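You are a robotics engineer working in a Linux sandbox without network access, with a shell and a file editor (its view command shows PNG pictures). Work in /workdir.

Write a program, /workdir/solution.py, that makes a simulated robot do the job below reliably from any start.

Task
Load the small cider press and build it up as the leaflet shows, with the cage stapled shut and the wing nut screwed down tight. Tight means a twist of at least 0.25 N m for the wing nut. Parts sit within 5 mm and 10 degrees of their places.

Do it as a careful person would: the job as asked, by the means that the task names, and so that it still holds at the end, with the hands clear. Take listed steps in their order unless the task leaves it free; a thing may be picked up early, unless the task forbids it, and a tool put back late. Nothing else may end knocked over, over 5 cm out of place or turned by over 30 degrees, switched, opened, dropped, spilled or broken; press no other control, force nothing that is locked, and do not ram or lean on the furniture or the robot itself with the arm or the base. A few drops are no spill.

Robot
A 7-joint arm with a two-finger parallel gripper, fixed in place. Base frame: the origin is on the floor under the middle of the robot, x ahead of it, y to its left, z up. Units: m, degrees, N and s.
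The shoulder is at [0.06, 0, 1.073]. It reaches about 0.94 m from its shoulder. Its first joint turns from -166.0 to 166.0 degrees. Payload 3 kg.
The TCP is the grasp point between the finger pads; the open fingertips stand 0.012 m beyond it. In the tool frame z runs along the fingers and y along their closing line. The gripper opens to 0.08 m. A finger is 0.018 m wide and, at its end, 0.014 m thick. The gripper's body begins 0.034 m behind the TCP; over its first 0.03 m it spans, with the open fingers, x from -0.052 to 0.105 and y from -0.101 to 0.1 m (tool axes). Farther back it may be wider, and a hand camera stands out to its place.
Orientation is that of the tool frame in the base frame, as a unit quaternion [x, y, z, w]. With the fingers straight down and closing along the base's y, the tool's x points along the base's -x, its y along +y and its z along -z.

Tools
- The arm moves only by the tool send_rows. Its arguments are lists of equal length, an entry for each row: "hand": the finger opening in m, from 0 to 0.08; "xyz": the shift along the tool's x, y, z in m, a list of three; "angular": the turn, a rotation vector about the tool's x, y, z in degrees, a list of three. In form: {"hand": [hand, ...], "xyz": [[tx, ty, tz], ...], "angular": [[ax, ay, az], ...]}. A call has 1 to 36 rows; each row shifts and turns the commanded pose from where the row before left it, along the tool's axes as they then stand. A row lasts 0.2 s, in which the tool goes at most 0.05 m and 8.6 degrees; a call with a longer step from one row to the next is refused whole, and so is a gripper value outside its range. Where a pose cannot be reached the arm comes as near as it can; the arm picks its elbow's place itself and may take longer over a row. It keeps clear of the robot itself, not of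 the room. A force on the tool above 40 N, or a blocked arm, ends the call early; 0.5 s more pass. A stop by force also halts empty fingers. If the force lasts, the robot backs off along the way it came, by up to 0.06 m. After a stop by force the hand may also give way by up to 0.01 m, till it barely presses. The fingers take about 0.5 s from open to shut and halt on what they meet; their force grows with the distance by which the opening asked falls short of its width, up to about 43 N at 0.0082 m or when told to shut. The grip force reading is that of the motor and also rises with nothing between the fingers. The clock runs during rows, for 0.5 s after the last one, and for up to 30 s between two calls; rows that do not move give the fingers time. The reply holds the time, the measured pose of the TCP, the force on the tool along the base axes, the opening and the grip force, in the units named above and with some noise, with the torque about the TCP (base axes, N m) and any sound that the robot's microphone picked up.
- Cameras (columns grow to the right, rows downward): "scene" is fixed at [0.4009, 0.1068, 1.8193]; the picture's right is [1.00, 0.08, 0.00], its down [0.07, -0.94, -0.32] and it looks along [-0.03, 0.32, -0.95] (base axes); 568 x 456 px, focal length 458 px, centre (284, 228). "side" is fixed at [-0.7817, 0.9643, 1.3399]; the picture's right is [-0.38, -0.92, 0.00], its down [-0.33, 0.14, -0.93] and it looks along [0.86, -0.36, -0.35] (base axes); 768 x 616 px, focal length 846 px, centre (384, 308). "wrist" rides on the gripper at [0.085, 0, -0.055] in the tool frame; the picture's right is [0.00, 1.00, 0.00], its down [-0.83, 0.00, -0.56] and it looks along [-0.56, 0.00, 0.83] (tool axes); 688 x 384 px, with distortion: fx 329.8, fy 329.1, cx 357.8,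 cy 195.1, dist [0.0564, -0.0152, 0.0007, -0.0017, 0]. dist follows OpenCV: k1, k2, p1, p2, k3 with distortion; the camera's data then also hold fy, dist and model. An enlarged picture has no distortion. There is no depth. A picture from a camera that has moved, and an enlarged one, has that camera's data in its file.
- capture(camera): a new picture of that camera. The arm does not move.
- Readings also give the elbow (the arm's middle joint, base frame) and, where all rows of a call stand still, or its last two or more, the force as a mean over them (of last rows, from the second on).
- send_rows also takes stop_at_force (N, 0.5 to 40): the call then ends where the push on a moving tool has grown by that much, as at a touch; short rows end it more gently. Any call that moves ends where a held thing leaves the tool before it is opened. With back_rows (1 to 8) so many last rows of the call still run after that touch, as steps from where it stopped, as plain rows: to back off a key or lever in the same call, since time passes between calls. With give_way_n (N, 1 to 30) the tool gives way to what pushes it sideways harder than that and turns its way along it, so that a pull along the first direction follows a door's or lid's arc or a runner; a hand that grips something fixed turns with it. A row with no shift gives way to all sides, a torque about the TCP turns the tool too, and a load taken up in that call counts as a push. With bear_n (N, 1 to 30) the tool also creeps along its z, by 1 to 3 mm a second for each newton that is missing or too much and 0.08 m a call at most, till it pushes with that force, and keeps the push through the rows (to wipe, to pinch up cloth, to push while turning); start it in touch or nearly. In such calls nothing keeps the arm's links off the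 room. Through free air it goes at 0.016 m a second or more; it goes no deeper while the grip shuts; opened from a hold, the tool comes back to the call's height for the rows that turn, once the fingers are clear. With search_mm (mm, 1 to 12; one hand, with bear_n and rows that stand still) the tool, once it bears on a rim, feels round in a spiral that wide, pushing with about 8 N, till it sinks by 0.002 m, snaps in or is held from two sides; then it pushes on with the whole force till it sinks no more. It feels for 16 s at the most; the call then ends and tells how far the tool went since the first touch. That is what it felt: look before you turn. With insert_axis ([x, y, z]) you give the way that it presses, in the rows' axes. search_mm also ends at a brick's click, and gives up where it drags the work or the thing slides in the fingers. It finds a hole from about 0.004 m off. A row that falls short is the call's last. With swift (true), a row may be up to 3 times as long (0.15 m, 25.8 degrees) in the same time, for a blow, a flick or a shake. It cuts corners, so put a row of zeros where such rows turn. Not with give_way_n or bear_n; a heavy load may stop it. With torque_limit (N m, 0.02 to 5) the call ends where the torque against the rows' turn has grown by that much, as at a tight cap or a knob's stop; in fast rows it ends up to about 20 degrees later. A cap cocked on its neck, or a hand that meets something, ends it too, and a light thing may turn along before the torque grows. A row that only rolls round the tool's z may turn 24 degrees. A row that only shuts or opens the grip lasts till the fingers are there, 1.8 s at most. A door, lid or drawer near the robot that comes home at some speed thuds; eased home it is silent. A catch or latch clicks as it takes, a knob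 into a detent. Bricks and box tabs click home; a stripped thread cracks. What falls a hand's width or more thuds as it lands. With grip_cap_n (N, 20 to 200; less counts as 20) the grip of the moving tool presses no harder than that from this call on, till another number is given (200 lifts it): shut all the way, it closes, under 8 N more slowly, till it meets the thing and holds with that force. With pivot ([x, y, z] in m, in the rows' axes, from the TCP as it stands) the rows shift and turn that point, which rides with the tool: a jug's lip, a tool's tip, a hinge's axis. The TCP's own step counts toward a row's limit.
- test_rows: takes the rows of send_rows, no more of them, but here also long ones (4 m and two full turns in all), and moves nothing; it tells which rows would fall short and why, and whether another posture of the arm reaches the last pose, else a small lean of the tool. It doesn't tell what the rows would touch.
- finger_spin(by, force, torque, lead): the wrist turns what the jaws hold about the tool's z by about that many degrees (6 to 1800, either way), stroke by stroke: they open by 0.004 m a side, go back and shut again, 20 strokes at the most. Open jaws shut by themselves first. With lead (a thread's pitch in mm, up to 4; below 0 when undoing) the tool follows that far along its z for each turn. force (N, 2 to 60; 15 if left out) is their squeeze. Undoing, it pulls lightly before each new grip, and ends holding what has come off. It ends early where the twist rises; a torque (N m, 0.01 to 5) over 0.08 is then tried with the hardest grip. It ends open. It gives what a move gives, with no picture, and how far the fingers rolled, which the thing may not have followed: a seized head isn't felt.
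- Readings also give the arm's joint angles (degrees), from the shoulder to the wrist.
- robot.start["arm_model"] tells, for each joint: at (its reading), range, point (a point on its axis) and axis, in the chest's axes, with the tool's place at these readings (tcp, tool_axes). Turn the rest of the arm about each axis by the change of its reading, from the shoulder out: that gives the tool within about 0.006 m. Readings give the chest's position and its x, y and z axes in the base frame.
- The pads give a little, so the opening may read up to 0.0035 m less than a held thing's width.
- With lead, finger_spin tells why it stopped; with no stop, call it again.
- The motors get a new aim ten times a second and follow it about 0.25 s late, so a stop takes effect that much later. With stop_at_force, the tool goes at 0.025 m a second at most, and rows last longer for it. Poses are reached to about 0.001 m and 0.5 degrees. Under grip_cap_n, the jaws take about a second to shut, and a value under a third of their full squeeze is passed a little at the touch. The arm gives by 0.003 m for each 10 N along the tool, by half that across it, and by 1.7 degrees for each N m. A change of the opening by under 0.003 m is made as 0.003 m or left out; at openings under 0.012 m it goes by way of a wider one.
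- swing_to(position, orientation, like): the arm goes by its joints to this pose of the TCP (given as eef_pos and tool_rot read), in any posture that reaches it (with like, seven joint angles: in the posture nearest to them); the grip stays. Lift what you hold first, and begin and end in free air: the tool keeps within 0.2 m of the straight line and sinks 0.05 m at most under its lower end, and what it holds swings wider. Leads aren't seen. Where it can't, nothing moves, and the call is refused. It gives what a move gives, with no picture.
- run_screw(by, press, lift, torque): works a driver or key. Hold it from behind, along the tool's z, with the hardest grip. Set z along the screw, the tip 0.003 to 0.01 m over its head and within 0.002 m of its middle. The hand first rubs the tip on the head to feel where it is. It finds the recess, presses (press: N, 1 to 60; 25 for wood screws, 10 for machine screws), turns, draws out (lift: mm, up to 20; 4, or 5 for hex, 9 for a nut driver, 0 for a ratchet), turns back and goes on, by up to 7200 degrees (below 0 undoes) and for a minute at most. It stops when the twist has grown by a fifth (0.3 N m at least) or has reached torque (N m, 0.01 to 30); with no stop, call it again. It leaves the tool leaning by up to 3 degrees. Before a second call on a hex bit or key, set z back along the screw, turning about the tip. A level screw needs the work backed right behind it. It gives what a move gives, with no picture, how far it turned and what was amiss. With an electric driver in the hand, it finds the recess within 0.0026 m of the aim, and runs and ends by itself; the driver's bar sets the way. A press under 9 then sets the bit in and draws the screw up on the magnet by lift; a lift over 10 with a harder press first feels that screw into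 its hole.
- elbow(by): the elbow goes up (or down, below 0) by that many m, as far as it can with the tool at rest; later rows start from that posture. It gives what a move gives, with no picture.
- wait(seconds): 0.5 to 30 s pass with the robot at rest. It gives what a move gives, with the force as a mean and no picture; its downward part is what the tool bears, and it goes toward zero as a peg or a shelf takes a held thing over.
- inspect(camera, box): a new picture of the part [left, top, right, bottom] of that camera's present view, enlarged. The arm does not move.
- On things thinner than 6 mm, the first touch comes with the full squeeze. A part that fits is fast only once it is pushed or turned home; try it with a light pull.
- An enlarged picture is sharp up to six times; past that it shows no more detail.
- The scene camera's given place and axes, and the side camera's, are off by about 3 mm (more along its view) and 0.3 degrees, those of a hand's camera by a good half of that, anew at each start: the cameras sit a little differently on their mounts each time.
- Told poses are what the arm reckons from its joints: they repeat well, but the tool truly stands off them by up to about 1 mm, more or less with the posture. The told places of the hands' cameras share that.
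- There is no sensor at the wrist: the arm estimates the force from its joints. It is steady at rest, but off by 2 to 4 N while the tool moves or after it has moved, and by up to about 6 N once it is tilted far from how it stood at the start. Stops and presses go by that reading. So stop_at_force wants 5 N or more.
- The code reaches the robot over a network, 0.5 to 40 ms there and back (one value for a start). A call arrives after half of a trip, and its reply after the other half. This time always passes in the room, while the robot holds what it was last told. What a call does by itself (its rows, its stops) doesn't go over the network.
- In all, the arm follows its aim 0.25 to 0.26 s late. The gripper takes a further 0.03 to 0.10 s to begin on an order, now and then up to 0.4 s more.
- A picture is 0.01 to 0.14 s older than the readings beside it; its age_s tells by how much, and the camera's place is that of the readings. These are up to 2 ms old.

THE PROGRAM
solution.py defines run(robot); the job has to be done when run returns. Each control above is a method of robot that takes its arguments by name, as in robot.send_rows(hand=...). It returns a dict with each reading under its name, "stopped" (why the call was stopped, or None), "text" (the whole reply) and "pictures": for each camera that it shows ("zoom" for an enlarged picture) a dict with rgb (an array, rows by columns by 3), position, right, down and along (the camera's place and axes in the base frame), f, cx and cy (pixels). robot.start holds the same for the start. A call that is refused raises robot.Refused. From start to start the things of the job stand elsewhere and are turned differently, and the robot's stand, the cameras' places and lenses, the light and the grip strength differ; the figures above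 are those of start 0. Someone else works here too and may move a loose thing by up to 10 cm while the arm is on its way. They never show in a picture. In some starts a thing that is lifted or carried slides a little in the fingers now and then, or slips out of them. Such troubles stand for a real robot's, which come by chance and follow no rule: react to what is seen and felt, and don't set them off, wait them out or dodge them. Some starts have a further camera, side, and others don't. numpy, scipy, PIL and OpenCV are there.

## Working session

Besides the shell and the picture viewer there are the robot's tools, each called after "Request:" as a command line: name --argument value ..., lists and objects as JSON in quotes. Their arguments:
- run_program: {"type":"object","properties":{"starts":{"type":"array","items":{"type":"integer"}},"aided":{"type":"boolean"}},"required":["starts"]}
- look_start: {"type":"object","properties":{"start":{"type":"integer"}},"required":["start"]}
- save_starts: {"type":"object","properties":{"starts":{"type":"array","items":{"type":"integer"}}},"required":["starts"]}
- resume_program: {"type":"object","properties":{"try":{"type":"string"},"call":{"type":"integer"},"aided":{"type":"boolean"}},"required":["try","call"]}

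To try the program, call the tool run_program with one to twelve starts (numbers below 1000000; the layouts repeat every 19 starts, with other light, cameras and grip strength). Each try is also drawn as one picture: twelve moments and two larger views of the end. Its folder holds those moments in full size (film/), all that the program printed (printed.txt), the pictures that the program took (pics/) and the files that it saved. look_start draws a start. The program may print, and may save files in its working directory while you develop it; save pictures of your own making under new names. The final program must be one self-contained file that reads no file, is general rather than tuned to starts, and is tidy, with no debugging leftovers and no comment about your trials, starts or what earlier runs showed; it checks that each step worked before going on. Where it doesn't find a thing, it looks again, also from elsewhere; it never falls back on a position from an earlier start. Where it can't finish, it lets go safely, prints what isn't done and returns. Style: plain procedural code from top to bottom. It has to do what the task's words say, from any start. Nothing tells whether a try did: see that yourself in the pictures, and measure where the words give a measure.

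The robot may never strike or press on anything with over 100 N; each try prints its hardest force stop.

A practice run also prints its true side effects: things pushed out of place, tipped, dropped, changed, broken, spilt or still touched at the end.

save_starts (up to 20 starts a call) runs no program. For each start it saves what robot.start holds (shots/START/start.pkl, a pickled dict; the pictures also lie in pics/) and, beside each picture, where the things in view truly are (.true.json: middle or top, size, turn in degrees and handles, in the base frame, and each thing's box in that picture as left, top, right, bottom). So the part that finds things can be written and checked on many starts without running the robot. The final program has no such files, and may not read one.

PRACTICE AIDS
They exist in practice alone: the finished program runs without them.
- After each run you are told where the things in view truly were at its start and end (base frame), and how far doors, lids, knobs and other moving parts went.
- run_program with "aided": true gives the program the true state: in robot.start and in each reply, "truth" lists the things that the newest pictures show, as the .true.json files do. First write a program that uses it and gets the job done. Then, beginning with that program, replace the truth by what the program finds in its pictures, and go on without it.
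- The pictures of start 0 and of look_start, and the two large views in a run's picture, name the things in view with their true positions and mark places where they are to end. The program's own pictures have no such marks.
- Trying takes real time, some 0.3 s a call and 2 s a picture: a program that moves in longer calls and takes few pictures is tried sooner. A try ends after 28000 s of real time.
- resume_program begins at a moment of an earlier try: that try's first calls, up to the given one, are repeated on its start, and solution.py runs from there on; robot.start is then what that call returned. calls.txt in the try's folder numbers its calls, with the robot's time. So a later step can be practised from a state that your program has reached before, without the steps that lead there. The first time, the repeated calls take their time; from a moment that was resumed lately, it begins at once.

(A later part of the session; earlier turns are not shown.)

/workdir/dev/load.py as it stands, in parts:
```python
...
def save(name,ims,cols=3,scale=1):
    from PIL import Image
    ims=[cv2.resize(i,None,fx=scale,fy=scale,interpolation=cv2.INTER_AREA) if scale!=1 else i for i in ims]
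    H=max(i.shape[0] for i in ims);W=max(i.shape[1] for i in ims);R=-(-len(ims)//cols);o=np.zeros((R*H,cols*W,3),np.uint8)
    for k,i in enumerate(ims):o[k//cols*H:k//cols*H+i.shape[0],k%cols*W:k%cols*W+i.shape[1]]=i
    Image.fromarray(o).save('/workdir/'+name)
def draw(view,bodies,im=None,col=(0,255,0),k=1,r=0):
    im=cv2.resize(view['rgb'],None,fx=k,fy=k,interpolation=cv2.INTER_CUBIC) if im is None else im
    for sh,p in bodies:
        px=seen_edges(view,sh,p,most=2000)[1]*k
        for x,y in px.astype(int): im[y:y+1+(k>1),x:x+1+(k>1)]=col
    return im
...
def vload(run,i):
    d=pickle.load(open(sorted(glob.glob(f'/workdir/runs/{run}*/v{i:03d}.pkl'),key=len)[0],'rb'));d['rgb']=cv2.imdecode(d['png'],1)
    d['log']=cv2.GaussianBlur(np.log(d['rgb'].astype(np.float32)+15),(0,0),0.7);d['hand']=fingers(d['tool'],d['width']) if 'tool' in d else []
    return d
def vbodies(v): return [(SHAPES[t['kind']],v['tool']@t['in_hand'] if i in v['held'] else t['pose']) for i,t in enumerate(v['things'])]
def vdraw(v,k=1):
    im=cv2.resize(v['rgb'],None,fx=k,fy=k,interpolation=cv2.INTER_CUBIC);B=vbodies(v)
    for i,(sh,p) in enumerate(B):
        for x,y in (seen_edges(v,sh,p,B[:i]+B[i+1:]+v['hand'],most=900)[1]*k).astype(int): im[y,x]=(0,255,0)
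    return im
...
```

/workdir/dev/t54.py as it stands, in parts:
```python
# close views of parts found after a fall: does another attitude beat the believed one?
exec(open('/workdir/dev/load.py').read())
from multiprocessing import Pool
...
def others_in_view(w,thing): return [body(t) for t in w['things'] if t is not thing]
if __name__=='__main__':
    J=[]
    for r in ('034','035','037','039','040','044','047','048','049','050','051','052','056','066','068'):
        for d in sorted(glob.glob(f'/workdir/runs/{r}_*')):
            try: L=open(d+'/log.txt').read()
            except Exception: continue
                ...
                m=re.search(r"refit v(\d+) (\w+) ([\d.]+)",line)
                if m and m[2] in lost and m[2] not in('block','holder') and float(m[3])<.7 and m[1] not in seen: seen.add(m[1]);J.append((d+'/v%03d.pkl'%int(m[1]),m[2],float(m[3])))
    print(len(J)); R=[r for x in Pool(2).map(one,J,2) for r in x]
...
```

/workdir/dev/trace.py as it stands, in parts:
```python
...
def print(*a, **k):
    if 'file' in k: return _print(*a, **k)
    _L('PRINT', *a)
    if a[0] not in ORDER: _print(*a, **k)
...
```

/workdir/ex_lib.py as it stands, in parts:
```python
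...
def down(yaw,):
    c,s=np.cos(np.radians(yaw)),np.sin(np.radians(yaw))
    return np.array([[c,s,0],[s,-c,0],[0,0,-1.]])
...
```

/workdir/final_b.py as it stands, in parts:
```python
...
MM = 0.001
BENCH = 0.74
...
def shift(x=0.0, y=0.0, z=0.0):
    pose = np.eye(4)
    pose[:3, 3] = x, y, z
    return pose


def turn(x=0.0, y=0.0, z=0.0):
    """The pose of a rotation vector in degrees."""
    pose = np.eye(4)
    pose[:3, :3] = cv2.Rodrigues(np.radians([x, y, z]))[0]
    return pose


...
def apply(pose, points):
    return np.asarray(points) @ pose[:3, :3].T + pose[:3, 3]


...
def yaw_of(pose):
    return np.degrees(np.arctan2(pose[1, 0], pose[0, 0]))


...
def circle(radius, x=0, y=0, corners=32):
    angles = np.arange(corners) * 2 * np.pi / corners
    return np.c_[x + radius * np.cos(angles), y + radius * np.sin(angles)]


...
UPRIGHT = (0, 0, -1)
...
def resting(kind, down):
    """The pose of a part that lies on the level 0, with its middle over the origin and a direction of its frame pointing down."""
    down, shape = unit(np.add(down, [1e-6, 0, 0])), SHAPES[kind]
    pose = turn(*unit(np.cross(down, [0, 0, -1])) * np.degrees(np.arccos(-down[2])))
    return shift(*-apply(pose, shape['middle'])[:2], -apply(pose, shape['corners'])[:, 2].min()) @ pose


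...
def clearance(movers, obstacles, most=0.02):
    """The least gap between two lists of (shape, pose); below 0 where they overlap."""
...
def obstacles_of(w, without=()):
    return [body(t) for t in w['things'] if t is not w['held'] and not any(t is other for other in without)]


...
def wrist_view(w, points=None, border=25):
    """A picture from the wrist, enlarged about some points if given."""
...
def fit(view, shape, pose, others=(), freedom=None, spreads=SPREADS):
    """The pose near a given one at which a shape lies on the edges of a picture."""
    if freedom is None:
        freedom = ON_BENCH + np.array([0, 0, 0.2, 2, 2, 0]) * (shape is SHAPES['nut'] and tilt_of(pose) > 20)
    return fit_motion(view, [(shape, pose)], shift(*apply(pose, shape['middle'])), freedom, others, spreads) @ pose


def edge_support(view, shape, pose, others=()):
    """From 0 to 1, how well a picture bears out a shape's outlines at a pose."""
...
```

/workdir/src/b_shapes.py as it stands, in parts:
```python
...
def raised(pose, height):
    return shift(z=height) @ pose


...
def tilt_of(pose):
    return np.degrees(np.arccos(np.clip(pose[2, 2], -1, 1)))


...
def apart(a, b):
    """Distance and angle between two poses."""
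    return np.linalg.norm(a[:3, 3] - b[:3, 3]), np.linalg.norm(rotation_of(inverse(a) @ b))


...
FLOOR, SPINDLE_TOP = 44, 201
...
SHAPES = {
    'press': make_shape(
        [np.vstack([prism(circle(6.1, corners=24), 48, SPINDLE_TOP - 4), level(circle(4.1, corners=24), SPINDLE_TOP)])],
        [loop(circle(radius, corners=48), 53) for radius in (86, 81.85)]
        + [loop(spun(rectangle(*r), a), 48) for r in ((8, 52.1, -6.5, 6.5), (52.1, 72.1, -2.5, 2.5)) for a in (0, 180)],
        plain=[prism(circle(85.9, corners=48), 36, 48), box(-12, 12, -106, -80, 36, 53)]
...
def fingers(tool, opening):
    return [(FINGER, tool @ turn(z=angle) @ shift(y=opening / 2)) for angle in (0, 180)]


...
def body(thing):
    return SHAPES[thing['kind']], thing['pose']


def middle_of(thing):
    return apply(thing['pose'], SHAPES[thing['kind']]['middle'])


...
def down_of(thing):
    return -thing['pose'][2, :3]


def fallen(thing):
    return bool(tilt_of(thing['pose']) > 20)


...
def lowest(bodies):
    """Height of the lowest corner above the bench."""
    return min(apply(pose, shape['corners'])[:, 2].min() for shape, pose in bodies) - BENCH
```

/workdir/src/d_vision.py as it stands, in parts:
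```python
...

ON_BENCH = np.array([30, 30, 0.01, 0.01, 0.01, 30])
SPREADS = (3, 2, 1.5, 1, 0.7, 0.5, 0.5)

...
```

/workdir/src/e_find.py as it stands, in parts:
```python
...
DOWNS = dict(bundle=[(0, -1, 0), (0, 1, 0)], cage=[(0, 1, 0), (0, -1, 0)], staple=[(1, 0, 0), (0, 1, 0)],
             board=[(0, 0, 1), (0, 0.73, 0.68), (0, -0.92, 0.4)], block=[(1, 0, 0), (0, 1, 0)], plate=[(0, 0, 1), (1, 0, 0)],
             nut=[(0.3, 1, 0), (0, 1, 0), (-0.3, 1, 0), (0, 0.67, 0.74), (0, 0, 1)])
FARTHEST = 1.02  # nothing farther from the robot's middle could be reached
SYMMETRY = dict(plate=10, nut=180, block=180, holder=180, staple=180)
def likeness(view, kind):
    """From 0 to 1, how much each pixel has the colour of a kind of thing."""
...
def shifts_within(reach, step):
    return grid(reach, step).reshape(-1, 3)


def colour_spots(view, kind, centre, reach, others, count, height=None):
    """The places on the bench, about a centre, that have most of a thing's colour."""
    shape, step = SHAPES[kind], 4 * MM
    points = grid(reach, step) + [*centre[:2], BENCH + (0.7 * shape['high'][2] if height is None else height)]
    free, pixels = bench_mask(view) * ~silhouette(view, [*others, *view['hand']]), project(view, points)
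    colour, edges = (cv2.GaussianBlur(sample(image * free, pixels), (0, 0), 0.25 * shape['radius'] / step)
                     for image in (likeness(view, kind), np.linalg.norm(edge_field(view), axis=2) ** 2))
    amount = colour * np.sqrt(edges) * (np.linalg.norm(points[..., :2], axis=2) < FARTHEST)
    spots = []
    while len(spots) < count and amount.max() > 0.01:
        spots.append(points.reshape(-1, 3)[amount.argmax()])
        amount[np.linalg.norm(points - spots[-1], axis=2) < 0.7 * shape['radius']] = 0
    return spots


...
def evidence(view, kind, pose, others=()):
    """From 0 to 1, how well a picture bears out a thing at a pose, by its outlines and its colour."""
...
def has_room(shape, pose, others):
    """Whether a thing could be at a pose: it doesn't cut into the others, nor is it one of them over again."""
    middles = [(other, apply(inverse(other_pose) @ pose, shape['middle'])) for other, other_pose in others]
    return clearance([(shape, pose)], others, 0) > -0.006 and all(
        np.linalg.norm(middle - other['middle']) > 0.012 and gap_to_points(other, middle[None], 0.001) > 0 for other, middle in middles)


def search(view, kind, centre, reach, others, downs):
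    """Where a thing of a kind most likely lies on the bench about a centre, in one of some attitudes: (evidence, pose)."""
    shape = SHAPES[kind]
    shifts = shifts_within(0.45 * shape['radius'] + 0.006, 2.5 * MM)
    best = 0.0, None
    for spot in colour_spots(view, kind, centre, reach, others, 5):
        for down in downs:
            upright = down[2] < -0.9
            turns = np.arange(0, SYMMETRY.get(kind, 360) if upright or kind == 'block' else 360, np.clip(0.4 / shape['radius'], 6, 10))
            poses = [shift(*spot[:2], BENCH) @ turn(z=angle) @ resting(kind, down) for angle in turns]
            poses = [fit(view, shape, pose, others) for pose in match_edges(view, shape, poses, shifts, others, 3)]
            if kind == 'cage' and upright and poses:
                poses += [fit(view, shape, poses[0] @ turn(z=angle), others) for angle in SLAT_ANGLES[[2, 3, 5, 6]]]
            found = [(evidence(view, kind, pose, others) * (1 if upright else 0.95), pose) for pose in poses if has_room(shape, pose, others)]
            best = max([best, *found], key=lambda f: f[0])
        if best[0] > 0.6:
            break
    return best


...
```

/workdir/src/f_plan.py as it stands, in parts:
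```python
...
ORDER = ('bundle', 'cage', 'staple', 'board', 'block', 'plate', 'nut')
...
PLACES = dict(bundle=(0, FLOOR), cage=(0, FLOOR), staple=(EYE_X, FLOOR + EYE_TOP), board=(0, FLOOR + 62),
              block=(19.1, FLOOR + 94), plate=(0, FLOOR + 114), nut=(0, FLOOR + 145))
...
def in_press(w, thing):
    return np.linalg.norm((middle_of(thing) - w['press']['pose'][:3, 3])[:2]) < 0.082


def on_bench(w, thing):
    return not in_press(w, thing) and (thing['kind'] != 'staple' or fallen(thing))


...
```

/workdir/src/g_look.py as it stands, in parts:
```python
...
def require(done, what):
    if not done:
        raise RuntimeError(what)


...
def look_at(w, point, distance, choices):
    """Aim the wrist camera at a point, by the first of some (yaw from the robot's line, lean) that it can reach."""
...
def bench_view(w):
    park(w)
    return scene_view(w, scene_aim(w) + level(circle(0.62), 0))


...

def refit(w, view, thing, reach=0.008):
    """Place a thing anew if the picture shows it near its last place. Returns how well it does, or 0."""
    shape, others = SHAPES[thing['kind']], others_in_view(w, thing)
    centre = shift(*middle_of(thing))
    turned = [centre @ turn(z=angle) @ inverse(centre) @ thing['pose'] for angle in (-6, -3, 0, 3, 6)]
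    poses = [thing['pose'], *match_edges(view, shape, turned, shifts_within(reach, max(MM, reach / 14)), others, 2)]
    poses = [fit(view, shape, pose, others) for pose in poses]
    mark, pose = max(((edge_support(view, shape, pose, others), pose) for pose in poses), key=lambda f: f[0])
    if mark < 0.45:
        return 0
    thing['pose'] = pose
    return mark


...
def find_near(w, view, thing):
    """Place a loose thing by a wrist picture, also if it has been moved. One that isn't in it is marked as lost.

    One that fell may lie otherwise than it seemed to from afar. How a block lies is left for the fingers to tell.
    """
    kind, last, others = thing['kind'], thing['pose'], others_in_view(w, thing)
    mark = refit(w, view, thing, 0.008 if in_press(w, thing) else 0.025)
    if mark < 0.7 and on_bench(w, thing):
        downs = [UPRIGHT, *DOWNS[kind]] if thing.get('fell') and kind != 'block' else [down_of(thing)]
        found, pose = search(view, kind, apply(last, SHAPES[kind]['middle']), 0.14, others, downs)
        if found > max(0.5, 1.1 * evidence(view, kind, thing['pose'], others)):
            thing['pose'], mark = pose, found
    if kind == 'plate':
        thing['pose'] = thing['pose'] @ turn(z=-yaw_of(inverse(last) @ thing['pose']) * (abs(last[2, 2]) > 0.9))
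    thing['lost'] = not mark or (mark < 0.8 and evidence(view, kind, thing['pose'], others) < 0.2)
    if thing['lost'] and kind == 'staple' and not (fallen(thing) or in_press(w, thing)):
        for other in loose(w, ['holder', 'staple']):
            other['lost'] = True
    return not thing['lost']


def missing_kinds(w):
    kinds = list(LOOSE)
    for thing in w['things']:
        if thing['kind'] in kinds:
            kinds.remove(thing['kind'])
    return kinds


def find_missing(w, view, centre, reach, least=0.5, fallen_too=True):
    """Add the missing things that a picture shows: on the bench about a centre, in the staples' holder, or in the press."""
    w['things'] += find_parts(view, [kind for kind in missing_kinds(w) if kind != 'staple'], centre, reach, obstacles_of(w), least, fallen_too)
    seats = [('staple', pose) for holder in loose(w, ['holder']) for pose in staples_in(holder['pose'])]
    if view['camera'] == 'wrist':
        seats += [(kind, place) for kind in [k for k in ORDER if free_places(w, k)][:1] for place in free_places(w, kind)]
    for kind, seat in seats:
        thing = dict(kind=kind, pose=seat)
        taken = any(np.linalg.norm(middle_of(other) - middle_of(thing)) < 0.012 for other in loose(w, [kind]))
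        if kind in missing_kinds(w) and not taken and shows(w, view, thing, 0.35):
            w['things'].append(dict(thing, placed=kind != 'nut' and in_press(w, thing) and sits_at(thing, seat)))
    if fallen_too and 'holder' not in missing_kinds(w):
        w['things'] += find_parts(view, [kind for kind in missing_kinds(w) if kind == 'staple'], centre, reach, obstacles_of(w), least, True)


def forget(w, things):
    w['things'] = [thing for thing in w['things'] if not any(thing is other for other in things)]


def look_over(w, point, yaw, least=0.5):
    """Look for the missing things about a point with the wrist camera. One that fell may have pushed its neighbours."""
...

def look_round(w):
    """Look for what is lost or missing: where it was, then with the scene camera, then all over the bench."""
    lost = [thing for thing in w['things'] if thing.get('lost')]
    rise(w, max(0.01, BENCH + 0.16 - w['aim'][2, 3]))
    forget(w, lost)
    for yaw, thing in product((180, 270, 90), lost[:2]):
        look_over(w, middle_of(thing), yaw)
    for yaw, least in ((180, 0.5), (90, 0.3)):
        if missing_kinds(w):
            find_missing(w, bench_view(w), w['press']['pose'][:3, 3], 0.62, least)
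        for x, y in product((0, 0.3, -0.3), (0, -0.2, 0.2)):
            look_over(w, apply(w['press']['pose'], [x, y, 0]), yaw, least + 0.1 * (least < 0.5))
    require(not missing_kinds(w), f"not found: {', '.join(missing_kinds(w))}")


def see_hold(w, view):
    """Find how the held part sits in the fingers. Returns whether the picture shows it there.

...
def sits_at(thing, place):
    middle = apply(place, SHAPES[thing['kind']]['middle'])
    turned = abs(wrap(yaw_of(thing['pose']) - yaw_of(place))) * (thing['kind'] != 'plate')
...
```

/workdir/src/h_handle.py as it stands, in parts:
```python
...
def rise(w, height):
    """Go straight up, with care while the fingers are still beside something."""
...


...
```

View /workdir/a.png

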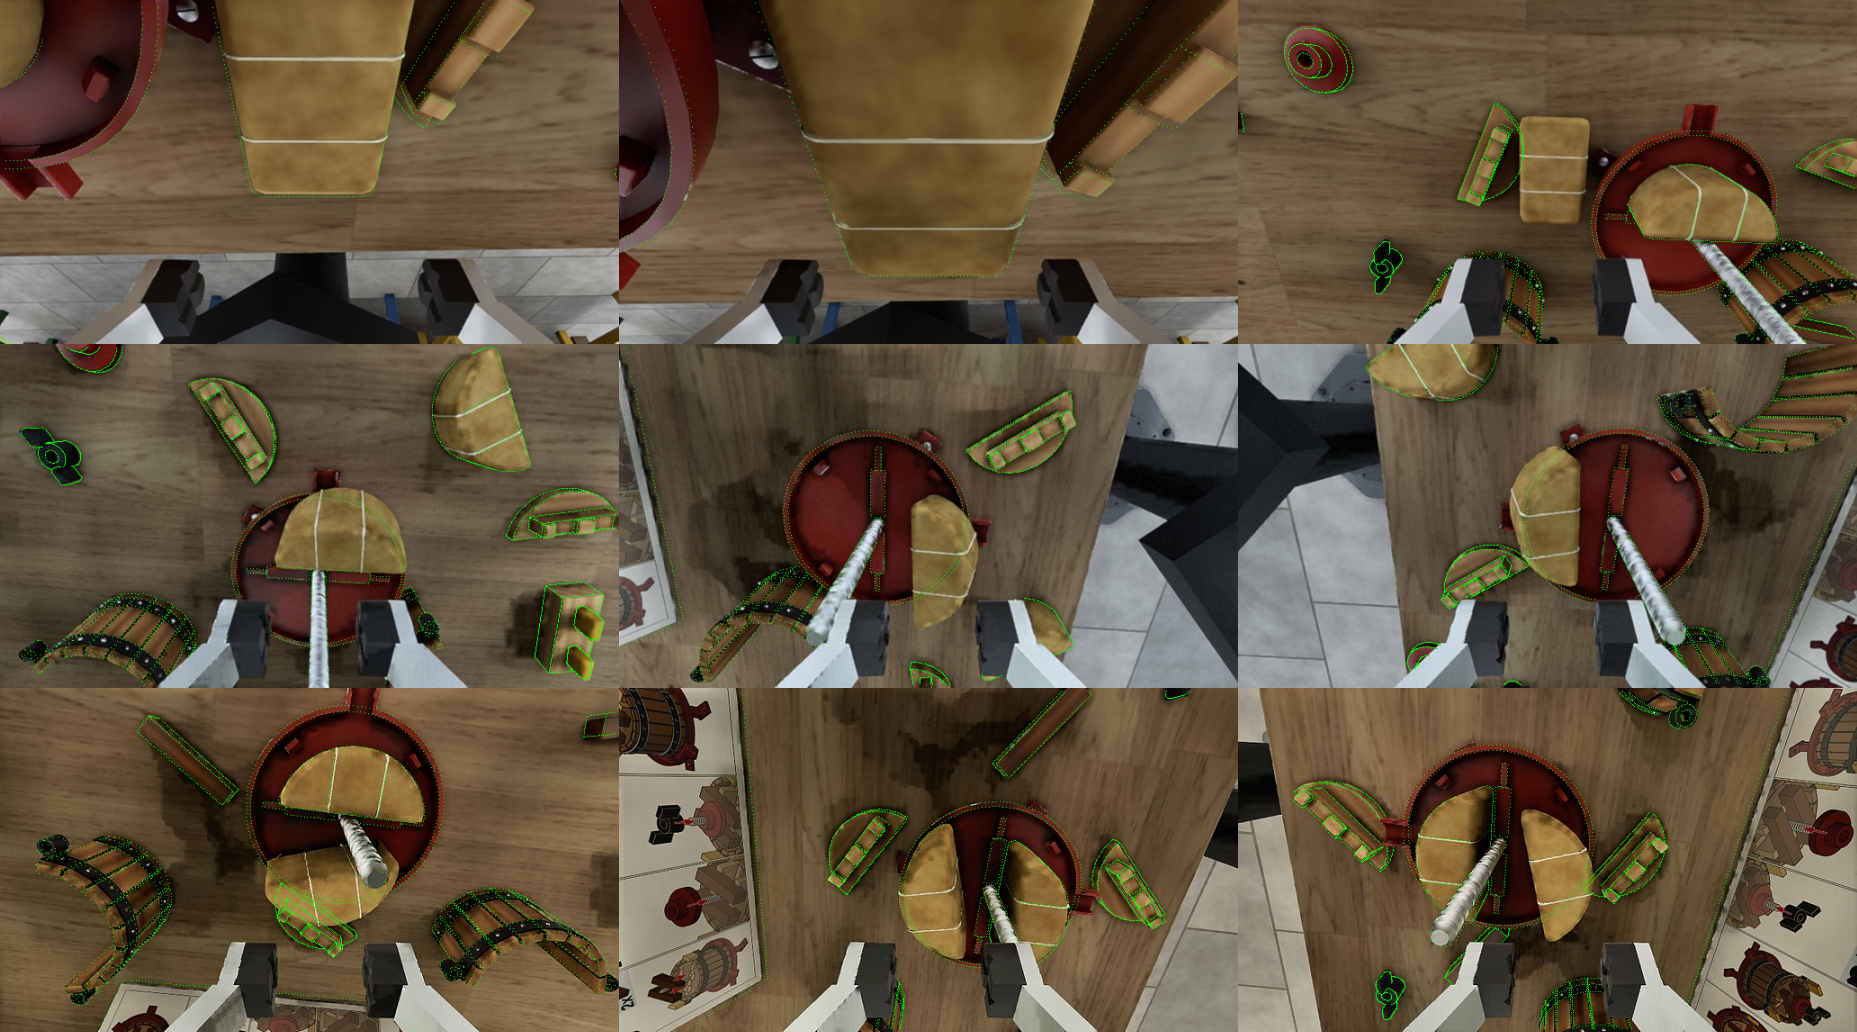

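```bash
cd /workdir && cat > dev/t55.py <<'E'
# refit jumps: support of the near fit against the best jumped fit, on all saved refits that moved > 12 mm
exec(open('/workdir/dev/load.py').read())
import re
from multiprocessing import Pool
def one(a):
    f,k,line=a
    v=pickle.load(open(f,'rb'))
    if 'tool' not in v: return []
    v['rgb']=cv2.imdecode(v['png'],1);v['log']=cv2.GaussianBlur(np.log(v['rgb'].astype(np.float32)+15),(0,0),0.7);v['hand']=fingers(v['tool'],v['width'])
    B=vbodies(v);c=[i for i,t in enumerate(v['things']) if t['kind']==k and not t.get('placed')]
    if not c: return []
    i=min(c,key=lambda i:np.linalg.norm(middle_of(v['things'][i])-v['tool'][:3,3]));t=v['things'][i];o=B[:i]+B[i+1:];sh=SHAPES[k]
    if np.linalg.norm(middle_of(t)-v['tool'][:3,3])>.13: return []
    p=fit(v,sh,t['pose'],o)
    return [(f[14:],line,'near',round(edge_support(v,sh,p,o),2),round(apart(p,t['pose'])[0]/MM),'z',round((v['tool'][2,3]-middle_of(t)[2])/MM))]
if __name__=='__main__':
    J=[]
    for r in ('044','049','050','051','052','056','068','069'):
        for d in sorted(glob.glob(f'/workdir/runs/{r}_*')):
            try: L=open(d+'/log.txt').read()
            except Exception: continue
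            for line in sorted(set(L.splitlines())):
                m=re.search(r"refit v(\d+) (\w+) ([\d.]+) \[(.*?)\]",line)
                if m and float(m[3])>.45 and np.linalg.norm(np.array(m[4].split(),float))>12: J.append((d+'/v%03d.pkl'%int(m[1]),m[2],m[0][6:]))
    for x in Pool(2).map(one,J,2):
        for r in x: print(*r)
E
export OMP_NUM_THREADS=1 OPENBLAS_NUM_THREADS=1; python3 dev/t55.py | cut -c1-110 | head -60; sed -n 135,176p src/b_shapes.py | cut -c1-170
```

```text
050_start58/v044.pkl v44 cage 0.56 [-13.5   0.   -0.8] near 0.38 1 z 89
051_start63/v054.pkl v54 block 0.84 [  0.2 -22.8   0. ] near 0.62 1 z 76
052_start85/v056.pkl v56 block 0.62 [-31.1   5.1  -0. ] near 0.15 1 z 37
068_start4/v085.pkl v85 nut 0.5 [-13.1 -24.2   0. ] near 0.26 4 z 71
069_start17/v061.pkl v61 staple 0.71 [15.1 -5.7 -0. ] near 0.39 5 z 85
069_start6/v020.pkl v20 bundle 0.7 [-31.6   0.   -0.3] near 0.58 0 z 40
    return np.vstack([box(x0 + a, x1 - a, y0 + b, y1 - b, z0 + c, z1 - c) for a, b, c in sets])


def bundle_layer(inset, z):
    tips = np.array([[50.5 - inset, 8.9 + inset], [47 - inset, 8 + inset]])
    return level(np.vstack([half_moon(54 - inset, 12.5 + inset / 2), tips, tips * [-1, 1]]), z)


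FLOOR, SPINDLE_TOP = 44, 201
SLAT_ANGLES = 19.2 * np.arange(-4, 5)
EYE_X, EYE_Y, EYE_TOP = 76, 10, 85
LEG_LENGTH = 21
UPRIGHT = (0, 0, -1)

SHAPES = {
    'press': make_shape(
        [np.vstack([prism(circle(6.1, corners=24), 48, SPINDLE_TOP - 4), level(circle(4.1, corners=24), SPINDLE_TOP)])],
        [loop(circle(radius, corners=48), 53) for radius in (86, 81.85)]
        + [loop(spun(rectangle(*r), a), 48) for r in ((8, 52.1, -6.5, 6.5), (52.1, 72.1, -2.5, 2.5)) for a in (0, 180)],
        plain=[prism(circle(85.9, corners=48), 36, 48), box(-12, 12, -106, -80, 36, 53)]
        + [prism(spun(rectangle(81, 84.3, -17, 17), a), 48, 52.9) for a in np.arange(0, 360, 22.5)]
        + [np.vstack([level(spun(rectangle(66, 96, -10, 10), a), 0), level(spun(rectangle(66, 78, -10, 10), a), 36)]) for a in (-30, 90, 210)]),
    'leaflet': make_shape([np.array([[x, y, z] for x in (-209, 209) for y, z in ((0, 0), (0, 4), (135, 270), (190, 0))], float)],
                          step=4),
    'bundle': make_shape(
        [np.vstack([bundle_layer(*layer) for layer in ((5, 0), (1.5, 1.5), (0, 5), (0, 57), (1.5, 60.5), (5, 62))])],
        [level(np.array([[x, 12], [x, 47]]), 62) for x in (-18, 18)], crease=60),
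    'cage': make_shape(
        [prism(spun(np.array([[-8.9, 57], [8.9, 57], [9.7, 64.3], [-9.7, 64.3]]), a), 0, 92) for a in SLAT_ANGLES]
        + [prism(circle(7.2, x, EYE_Y, 20), 72.3, EYE_TOP) for x in (-EYE_X, EYE_X)],
        [loop(circle(3.6, x, EYE_Y, 16), EYE_TOP) for x in (-EYE_X, EYE_X)],
        [level(half_moon(65.5, 5), z) for z in (11.5, 24.5, 72.5)]),
    'staple': make_shape(
        [rounded(-5, 5, -14, 14, 0, 24, 2.5)]
        + [np.vstack([prism(circle(2.4, 0, y, 12), 4 - LEG_LENGTH, 0), level(circle(0.7, 0, y, 12), -LEG_LENGTH)])
           for y in (-EYE_Y, EYE_Y)], step=0.8, crease=60),
    'holder': make_shape([box(-22, 22, -55, 55, 0, 26)]),
    'board': make_shape(
        [prism(half_moon(55, 7), 0, 12), box(-39, 39, 18, 32, 12, 32)]
        + [box(x0, x1, 18, 32, 32, 36.5) for x0, x1 in ((-39, -30.3), (-8, 8), (30.3, 39))]),
    'block': make_shape([box(-9, 9, -48, 48, 0, 20)]),
    'plate': make_shape([prism(circle(28), 0, 8), prism(circle(14), 8, 21)], [loop(circle(6.7), 21)], step=1),
```

```bash
cd /workdir && cp -r src src_old7 && python3 - <<'E'
import sys
sys.path.insert(0,'dev'); from ed import sub
sub('e_find.py','''def search(view, kind, centre, reach, others, downs):
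    """Where a thing of a kind most likely lies on the bench about a centre, in one of some attitudes: (evidence, pose)."""
    shape = SHAPES[kind]
    shifts = shifts_within(0.45 * shape['radius'] + 0.006, 2.5 * MM)
    best = 0.0, None
    for spot in colour_spots(view, kind, centre, reach, others, 5):
''','''def search(view, kind, centre, reach, others, downs, height=0):
    """Where a thing of a kind most likely lies about a centre, in one of some attitudes: (evidence, pose).

    It is sought on the bench, or perched on other things at about a height above it.
    """
    shape, freedom = SHAPES[kind], PERCHED if height else None
    shifts = shifts_within(0.45 * shape['radius'] + 0.006, 2.5 * MM)
    best = 0.0, None
    for spot in colour_spots(view, kind, centre, reach, others, 5, height + 0.7 * shape['high'][2]):
''')
sub('e_find.py','''shift(*spot[:2], BENCH) @ turn(z=angle) @ resting(kind, down) for angle in turns]
            poses = [fit(view, shape, pose, others) for pose''','''shift(*spot[:2], BENCH + height) @ turn(z=angle) @ resting(kind, down) for angle in turns]
            poses = [fit(view, shape, pose, others, freedom) for pose''')
sub('e_find.py',"poses[0] @ turn(z=angle), others) for angle","poses[0] @ turn(z=angle), others, freedom) for angle")
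sub('d_vision.py',"ON_BENCH = np.array([30, 30, 0.01, 0.01, 0.01, 30])\n","ON_BENCH, PERCHED = np.array([[30, 30, 0.01, 0.01, 0.01, 30], [30, 30, 10, 10, 10, 30]])\n")
E
grep -n "colour_spots" src/*.py | cut -c1-150
cat > dev/t56.py <<'E'
exec(open('/workdir/dev/load.py').read())
import time
ims=[]
T=[UPRIGHT]+[(*p,-1) for p in circle(0.22,corners=6)]
for run,ids,tr in (('069_start1',(8,9,10),(.368,.387,.824)),('069_start11',(13,14,15),(.468,.527,.819))):
    for i in ids:
        v=vload(run,i);B=vbodies(v);P=v['things'][0]['pose']
        for downs in (T[:1],T):
            t0=time.time();e,p=search(v,'bundle',P[:3,3],.11,B,downs,.047)
            if p is None: print(run,i,None);continue
            print(run,i,len(downs),round(float(e),2),((apply(p,SHAPES['bundle']['middle'])-tr)/MM).round(),round(yaw_of(p)),(-p[2,:3]).round(2),'clear %.1f'%(clearance([(SHAPES['bundle'],p)],B,.01)/MM),round(time.time()-t0,1))
        ims.append(draw(v,[(SHAPES['bundle'],p)]) if p is not None else v['rgb'])
save('a.png',ims,3,.9)
E
export OMP_NUM_THREADS=1 OPENBLAS_NUM_THREADS=1; python3 dev/t56.py
```

```text
src/e_find.py:78:def colour_spots(view, kind, centre, reach, others, count, height=None):
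src/e_find.py:140:    for spot in colour_spots(view, kind, centre, reach, others, 5, height + 0.7 * shape['high'][2]):
src/e_find.py:171:    for spot in colour_spots(view, 'press', centre, reach, [], 1, FLOOR * MM):
069_start1 8 1 0.01 [-70. -30.  -2.] 141 [ 0.03 -0.02 -1.  ] clear 3.6 0.7
069_start1 8 7 0.61 [-9.  6.  5.] 118 [-0.06 -0.18 -0.98] clear 2.4 3.9
069_start1 9 1 0.82 [ 1. -1. -1.] 139 [-0.03 -0.17 -0.99] clear -1.8 0.5
069_start1 9 7 0.9 [-1. -0. -1.] 140 [-0.1  -0.25 -0.96] clear -3.8 3.4
069_start1 10 1 0.03 [ 30. -68.  -8.] 12 [-0.02 -0.   -1.  ] clear -3.0 1.2
069_start1 10 7 0.73 [-5.  2.  5.] 139 [ 0.09 -0.22 -0.97] clear -2.2 7.7
069_start11 13 1 0.92 [ 0.  4. -3.] -28 [-0.08  0.11 -0.99] clear -5.7 0.4
069_start11 13 7 0.92 [ 0.  4. -3.] -28 [-0.09  0.11 -0.99] clear -5.8 3.3
069_start11 14 None
069_start11 14 None
069_start11 15 1 0.26 [ 58. -31.   4.] 136 [-0.   -0.03 -1.  ] clear -1.0 0.9
069_start11 15 7 0.96 [ 0.  2. -3.] -29 [-0.08  0.16 -0.98] clear -6.0 6.9
```

```bash
cd /workdir && python3 - <<'E'
import sys
sys.path.insert(0,'dev'); from ed import sub
sub('e_find.py',"def colour_spots(view, kind, centre, reach, others, count, height=None):\n    \"\"\"The places on the bench, about a centre, that have most of a thing's colour.\"\"\"","def colour_spots(view, kind, centre, reach, others, count, height):\n    \"\"\"The places at a height above the bench, about a centre, that have most of a thing's colour.\"\"\"")
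sub('e_find.py',"BENCH + (0.7 * shape['high'][2] if height is None else height)]","BENCH + height]")
sub('e_find.py',"others, 5, height + 0.7","others, 2 if height else 5, height + 0.7")
sub('e_find.py',"FARTHEST = 1.02","ASLANT = [UPRIGHT] + [(x, y, -1) for x, y in circle(0.25, corners=6)]  # how one may stand that has landed on other things\nFARTHEST = 1.02")
sub('e_find.py','''            upright = down[2] < -0.9
            turns = np.arange(0, SYMMETRY.get(kind, 360) if upright or kind == 'block' else 360''','''            upright = down[2] < -0.9
            turns = np.arange(0, SYMMETRY.get(kind, 360) if upright or kind == 'block' else 360''')
sub('e_find.py','''if has_room(shape, pose, others)]''','''if has_room(shape, raised(pose, 0.003 * (height > 0)), others)]''')
sub('b_shapes.py',"return bool(tilt_of(thing['pose']) > 20)","return bool(tilt_of(thing['pose']) > 30)")
sub('g_look.py','''    poses = [fit(view, shape, pose, others) for pose in poses]
    mark, pose = max(((edge_support(view, shape, pose, others), pose) for pose in poses), key=lambda f: f[0])
''','''    poses = [fit(view, shape, pose, others, PERCHED if perched(thing) else None) for pose in poses]
    marks = [(edge_support(view, shape, pose, others), pose) for pose in poses]
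    mark, pose = max(marks, key=lambda f: f[0] - 0.15 * (apart(f[1], thing['pose'])[0] > 0.015))
''')
sub('g_look.py','''def refit(w, view, thing, reach=0.008):''','''def perched(thing):
    """Whether a part has fallen and come to rest on other things."""
    return bool(thing.get('fell') and not thing.get('placed') and lowest([body(thing)]) > 0.002)


def search_perched(w, view, kind, centre, others):
    """Where a part most likely rests on other things about a centre, at the press or away from it: (evidence, pose)."""
    at_press = np.linalg.norm((centre - w['press']['pose'][:3, 3])[:2]) < 0.09
    heights = [PLACES[kind][1] + above for above in (4, 26, -22) if PLACES[kind][1] + above > FLOOR] if at_press else [12]
    return max((search(view, kind, centre, 0.11, others, ASLANT + DOWNS[kind], height * MM) for height in heights), key=lambda f: f[0])


def refit(w, view, thing, reach=0.008):''')
sub('g_look.py','''    mark = refit(w, view, thing, 0.008 if in_press(w, thing) else 0.025)
    if mark < 0.7 and on_bench(w, thing):
        downs = [UPRIGHT, *DOWNS[kind]] if thing.get('fell') and kind != 'block' else [down_of(thing)]
        found, pose = search(view, kind, apply(last, SHAPES[kind]['middle']), 0.14, others, downs)
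        if found > max(0.5, 1.1 * evidence(view, kind, thing['pose'], others)):
            thing['pose'], mark = pose, found
''','''    centre, mark = middle_of(thing), refit(w, view, thing, 0.008 if in_press(w, thing) else 0.025)
    if mark < 0.7 and (perched(thing) or on_bench(w, thing)):
        downs = [UPRIGHT, *DOWNS[kind]] if thing.get('fell') and kind != 'block' else [down_of(thing)]
        found, pose = search_perched(w, view, kind, centre, others) if perched(thing) else search(view, kind, centre, 0.14, others, downs)
        if found > max(0.5, evidence(view, kind, thing['pose'], others) + 0.1):
            thing['pose'], mark = pose, found
''')
sub('g_look.py',"w['things'].append(dict(thing, placed=kind != 'nut' and in_press(w, thing) and sits_at(thing, seat)))","w['things'].append(dict(thing, fell=in_press(w, thing), placed=kind != 'nut' and in_press(w, thing) and sits_at(thing, seat)))")
sub('g_look.py','''def look_round(w):
    """Look for what is lost or missing: where it was, then with the scene camera, then all over the bench."""
''','''def look_on_top(w, kind, point):
    """Look from three sides for a part that may have landed on other things about a point, and take the best that is seen."""
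    best = 0.55, None
    for yaw in (180, 90, 270):
        if best[0] < 0.8 and look_at(w, point, 0.3, product((yaw, yaw + 40, yaw - 40), (15, 0, -15))):
            best = max(best, search_perched(w, wrist_view(w), kind, point, obstacles_of(w)), key=lambda f: f[0])
    if best[1] is not None:
        w['things'].append(dict(kind=kind, pose=best[1], fell=True))


def look_round(w):
    """Look for what is lost or missing: where it was, with the scene camera, all over the bench, and on top of other things."""
''')
sub('g_look.py','''least + 0.1 * (least < 0.5))
''','''least + 0.1 * (least < 0.5))
        for thing in lost[:1] if least == 0.5 and lost and lost[0]['kind'] in ORDER else []:
            for point in (apply(w['press']['pose'], [0, 0, PLACES[thing['kind']][1] * MM]), middle_of(thing)):
                if thing['kind'] in missing_kinds(w):
                    look_on_top(w, thing['kind'], point)
''')
E
sed -n '/^def look_round/,/^def see_hold/p' src/g_look.py; grep -n "^def lowest" -A4 src/*.py; grep -n "search\b\|find_missing\|look_round" dev/trace.py | cut -c1-220
```

```text
def look_round(w):
    """Look for what is lost or missing: where it was, with the scene camera, all over the bench, and on top of other things."""
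    lost = [thing for thing in w['things'] if thing.get('lost')]
    rise(w, max(0.01, BENCH + 0.16 - w['aim'][2, 3]))
    forget(w, lost)
    for yaw, thing in product((180, 270, 90), lost[:2]):
        look_over(w, middle_of(thing), yaw)
    for yaw, least in ((180, 0.5), (90, 0.3)):
        if missing_kinds(w):
            find_missing(w, bench_view(w), w['press']['pose'][:3, 3], 0.62, least)
        for x, y in product((0, 0.3, -0.3), (0, -0.2, 0.2)):
            look_over(w, apply(w['press']['pose'], [x, y, 0]), yaw, least + 0.1 * (least < 0.5))
        for thing in lost[:1] if least == 0.5 and lost and lost[0]['kind'] in ORDER else []:
            for point in (apply(w['press']['pose'], [0, 0, PLACES[thing['kind']][1] * MM]), middle_of(thing)):
                if thing['kind'] in missing_kinds(w):
                    look_on_top(w, thing['kind'], point)
    require(not missing_kinds(w), f"not found: {', '.join(missing_kinds(w))}")


def see_hold(w, view):
src/b_shapes.py:246:def lowest(bodies):
src/b_shapes.py-247-    """Height of the lowest corner above the bench."""
src/b_shapes.py-248-    return min(apply(pose, shape['corners'])[:, 2].min() for shape, pose in bodies) - BENCH
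src/b_shapes.py-249-
56:_wrap('look_round', lambda w: _snap(w, 'look round %s' % [t['kind'] for t in w['things'] if t.get('lost')]))
57:_wrap('find_missing', lambda w, *a: len(w['things']), lambda r, c, w, v, *a: c > 2 and _L('found', 'v%d' % v['id'], [(t['kind'], middle_of(t).round(3).tolist(), round(yaw_of(t['pose'])), t.get('placed')) for t in w['t
```

```bash
cd /workdir && python3 - <<'E'
import re
p='src/g_look.py'; s=open(p).read()
a=s.index('def look_round(w):'); b=s.index('def see_hold')
s=s[:a]+'''def look_everywhere(w, yaw, least):
    """Look for the missing things with the scene camera, then all over the bench with the wrist camera."""
    if missing_kinds(w):
        find_missing(w, bench_view(w), w['press']['pose'][:3, 3], 0.62, least)
    for x, y in product((0, 0.3, -0.3), (0, -0.2, 0.2)):
        look_over(w, apply(w['press']['pose'], [x, y, 0]), yaw, max(least, 0.4))


def look_round(w):
    """Look for what is lost or missing: where it was, all over the bench, on top of other things, and once more for a fainter likeness."""
    lost = [thing for thing in w['things'] if thing.get('lost')]
    rise(w, max(0.01, BENCH + 0.16 - w['aim'][2, 3]))
    forget(w, lost)
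    for yaw, thing in product((180, 270, 90), lost[:2]):
        look_over(w, middle_of(thing), yaw)
    look_everywhere(w, 180, 0.5)
    for kind, last in [(thing['kind'], middle_of(thing)) for thing in lost if thing['kind'] in ORDER]:
        for point in (apply(w['press']['pose'], [0, 0, PLACES[kind][1] * MM]), last):
            if kind in missing_kinds(w):
                look_on_top(w, kind, point)
    look_everywhere(w, 90, 0.3)
    require(not missing_kinds(w), f"not found: {', '.join(missing_kinds(w))}")


'''+s[b:]
open(p,'w').write(s)
E
awk '/\[262 602s\]/{f=1} f' runs/069_start17/log.txt | cut -c1-130 | uniq | grep -v "   \. \|found v[0-9]* \[\]\|staple 0 \[\|refit v[0-9]* \(block\|board\|plate\|nut\|holder\)" | head -30
```

```text
[262 602s] LAB drop staple row 4 of 22 from press 127 height 106
[264 604s] travel failed [  32.9   21.1   -0.1  119.9   13.2   41.9 -114.6] [ 43.4  92.6 182.1] [  0.9 -75.9  -2.2]
[264 604s] lower False calls 3
[265 605s] == look round ['staple'] t 484.0
[268 609s] refit v57 staple 0.54 [5.4 0.2 0. ] [ 0.   0.  -4.4]
[270 613s] refit v58 staple 0.6 [-5.6  4.2 -0. ] [0.  0.  9.9]
[290 635s] refit v60 staple 0.45 [-4.3 -7.  -0. ] [0.  0.  0.9]
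[290 637s] found v60 [('staple', [0.406, 0.607, 0.763], 145, None)]
[290 637s] == pick staple [0.406, 0.607, 0.763] at [ 0.  0. 16.] lean 9 skew (0, 0) cost 0.2 aside [0. 0. 0.] t 513.8
[297 649s] refit v61 staple 0.71 [15.1 -5.7 -0. ] [ 0.   0.  -0.9]
[298 652s] == pick staple [0.396, 0.62, 0.762] at [ 0.  0. 16.] lean 9 skew (0, 0) cost 0.2 aside [0. 0. 0.] t 529.8
[301 654s] refit v62 staple 0.67 [3.7 1.  0. ] [ 0.  -0.  -0.7]
[303 657s] refit v63 staple 0.51 [ 6.5 -0.2 -0. ] [ -0.    0.  -12.2]
[305 659s] == pick staple [0.388, 0.626, 0.762] at [ 0.  0. 16.] lean 9 skew (0, 0) cost 0.3 aside [0. 0. 0.] t 536.7
[308 661s] refit v64 staple 0.69 [-5.  -1.2 -0. ] [-0.   0.  14.4]
[309 662s] == pick staple [0.392, 0.623, 0.762] at [ 0.  0. 16.] lean 9 skew (0, 0) cost 0.2 aside [0. 0. 0.] t 539.3
[312 664s] refit v65 staple 0.71 [-0.6  0.4  0. ] [ 0. -0. -1.]
[314 667s] refit v66 staple 0.52 [ 2.8 -0.2 -0. ] [ 0.  -0.  -2.4]
[321 674s] == look round ['staple'] t 552.8
[327 681s] refit v67 staple 0.86 [ 0.   0.1 -0.2] [-0.8 -0.  -0. ]
[327 681s] refit v67 staple 0.54 [ 7.6 -0.1  0. ] [-0.  0. -1.]
[327 681s] refit v67 staple 0.57 [ 2.5 -7.3 -0. ] [ 0.   0.  -3.9]
[331 686s] refit v68 staple 0.93 [-0.  -0.2 -0.4] [ 0.3 -0.   0. ]
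[331 687s] refit v68 staple 0.6 [ 0.  -1.3 -0. ] [ 0.   0.  -1.1]
[331 687s] found v68 [('staple', [0.418, 0.609, 0.745], 124, None)]
[331 687s] == pick staple [0.396, 0.62, 0.745] at [-10.  -0.  15.] lean 24 skew (0, 0) cost 2.8 aside [-22.49  26.82   0.  ] t 565
[335 695s] refit v69 staple 0.89 [ 0.  -0.4  0.6] [1.5 0.  0. ]
[337 697s] refit v70 staple 0.87 [-0.  -0.1 -0.1] [-0.1  0.  -0. ]
[343 706s] hold v71 True [-0.  -0.1 -0. ] [-0.2  1.   0.9] 0.81 w 0.0271
[347 722s] hold v72 True [-0.1 -0.1 -0.1] [-0.5 -0.4 -0.7] 0.93 w 0.0271
```

```bash
cd /workdir && cat > /tmp/s.py <<'E'
exec(open('/workdir/dev/load.py').read())
ims=[]
for i in (57,60,61,62,63,68):
    v=vload('069_start17',i); ims.append(vdraw(v)); o=[b for b,t in zip(vbodies(v),v['things']) if t['kind']!='staple' or t.get('placed')]
    print(i,[(round(float(e),2),None if p is None else (apply(p,SHAPES['staple']['middle'])[:2]/MM).round().tolist()) for e,p in [search(v,'staple',np.array([.4,.615,.75]),.04,o,[d]) for d in [UPRIGHT]+DOWNS['staple']]])
save('a.png',ims,3,.9)
E
export OMP_NUM_THREADS=1 OPENBLAS_NUM_THREADS=1; python3 /tmp/s.py; awk '/\[347 722s\]/{f=1} f' runs/069_start17/log.txt | cut -c1-130 | uniq | grep -v "   \. \|found v[0-9]* \[\]\|staple 0 \[\|refit v[0-9]* \(block\|board\|plate\|nut\|holder\)" | head -24
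```

```text
57 [(0.36, [414.0, 580.0]), (0.71, [395.0, 619.0]), (0.54, [402.0, 602.0])]
60 [(0.62, [406.0, 607.0]), (0.83, [396.0, 620.0]), (0.68, [398.0, 624.0])]
61 [(0.63, [396.0, 620.0]), (0.81, [396.0, 620.0]), (0.41, [384.0, 617.0])]
62 [(0.61, [393.0, 622.0]), (0.84, [396.0, 620.0]), (0.26, [395.0, 633.0])]
63 [(0.51, [388.0, 626.0]), (0.82, [396.0, 620.0]), (0.3, [402.0, 626.0])]
68 [(0.61, [414.0, 608.0]), (0.88, [396.0, 620.0]), (0.62, [407.0, 626.0])]
[347 722s] hold v72 True [-0.1 -0.1 -0.1] [-0.5 -0.4 -0.7] 0.93 w 0.0271
[347 722s] press v72 ['[ 0.1 -0.1 -0. ] [-0.  0. -0.]', '[-0.1  0.5 -0. ] [-0.  -0.   0.4]', '[-0.1  0.  -0. ] [ 0.   0.  -0.3]']
[349 729s]   ! send_rows {'stop_at_force': 8} ['stopped in row 11: the force on the tool changed by as much as was asked']
[354 734s] press v73 ['[-0.   0.1  0. ] [-0. -0. -0.]']
[354 734s] refit v73 staple 0.81 [-0.4 -0.   0. ] [-0.  -0.   0.1]
[354 734s] PRINT staple True [-0.3  0.7  0. ] 0.4
[354 735s] == pick staple [0.418, 0.609, 0.745] at [-10.  -0.  15.] lean 45 skew (0, 0) cost 11.7 aside [0. 0. 0.] t 602.5
[360 744s] == look round ['staple'] t 612.0
[364 749s] refit v75 staple 0.56 [ 4.2 -4.3 -0. ] [-0.  -0.   1.2]
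[366 752s] refit v76 staple 0.47 [-4.6 -8.5  0. ] [ 0.  0. -1.]
[366 753s] refit v76 staple 0.53 [0.9 0.3 0. ] [ 0.   0.  -4.6]
[368 757s] refit v77 staple 0.59 [ 3.4 -1.1  0. ] [-0.   0.   0.8]
[368 757s] refit v77 staple 0.49 [3.4 1.1 0. ] [-0.  -0.   0.5]
[385 772s] refit v78 staple 0.47 [-4.2 -7.  -0. ] [ 0.   0.  -0.3]
[393 789s] refit v80 staple 0.6 [2.  0.7 0. ] [ 0.  -0.   1.3]
[424 822s] refit v88 staple 0.45 [-4.5 -7.  -0. ] [0.  0.  1.3]
[430 837s] refit v89 staple 0.65 [9.  0.3 0. ] [ 0.  -0.   0.3]
[436 846s] found v92 [('staple', [0.525, 0.321, 0.745], 113, None)]
[436 847s] == slide staple [0.525, 0.321, 0.745] t 707.9
[436 848s] slide (array([ -27., -102.,    0.]), True, 'tilt', 0)
[441 859s]   ! send_rows {'stop_at_force': 10} ['stopped in row 15: the force on the tool changed by as much as was asked']
[444 863s] == look round ['staple'] t 726.0
[448 867s] refit v93 staple 0.72 [-0.2  2.1  0. ] [-0.  -0.   3.8]
[469 893s] refit v96 staple 0.46 [-4.4 -7.  -0. ] [0.  0.  1.1]
```

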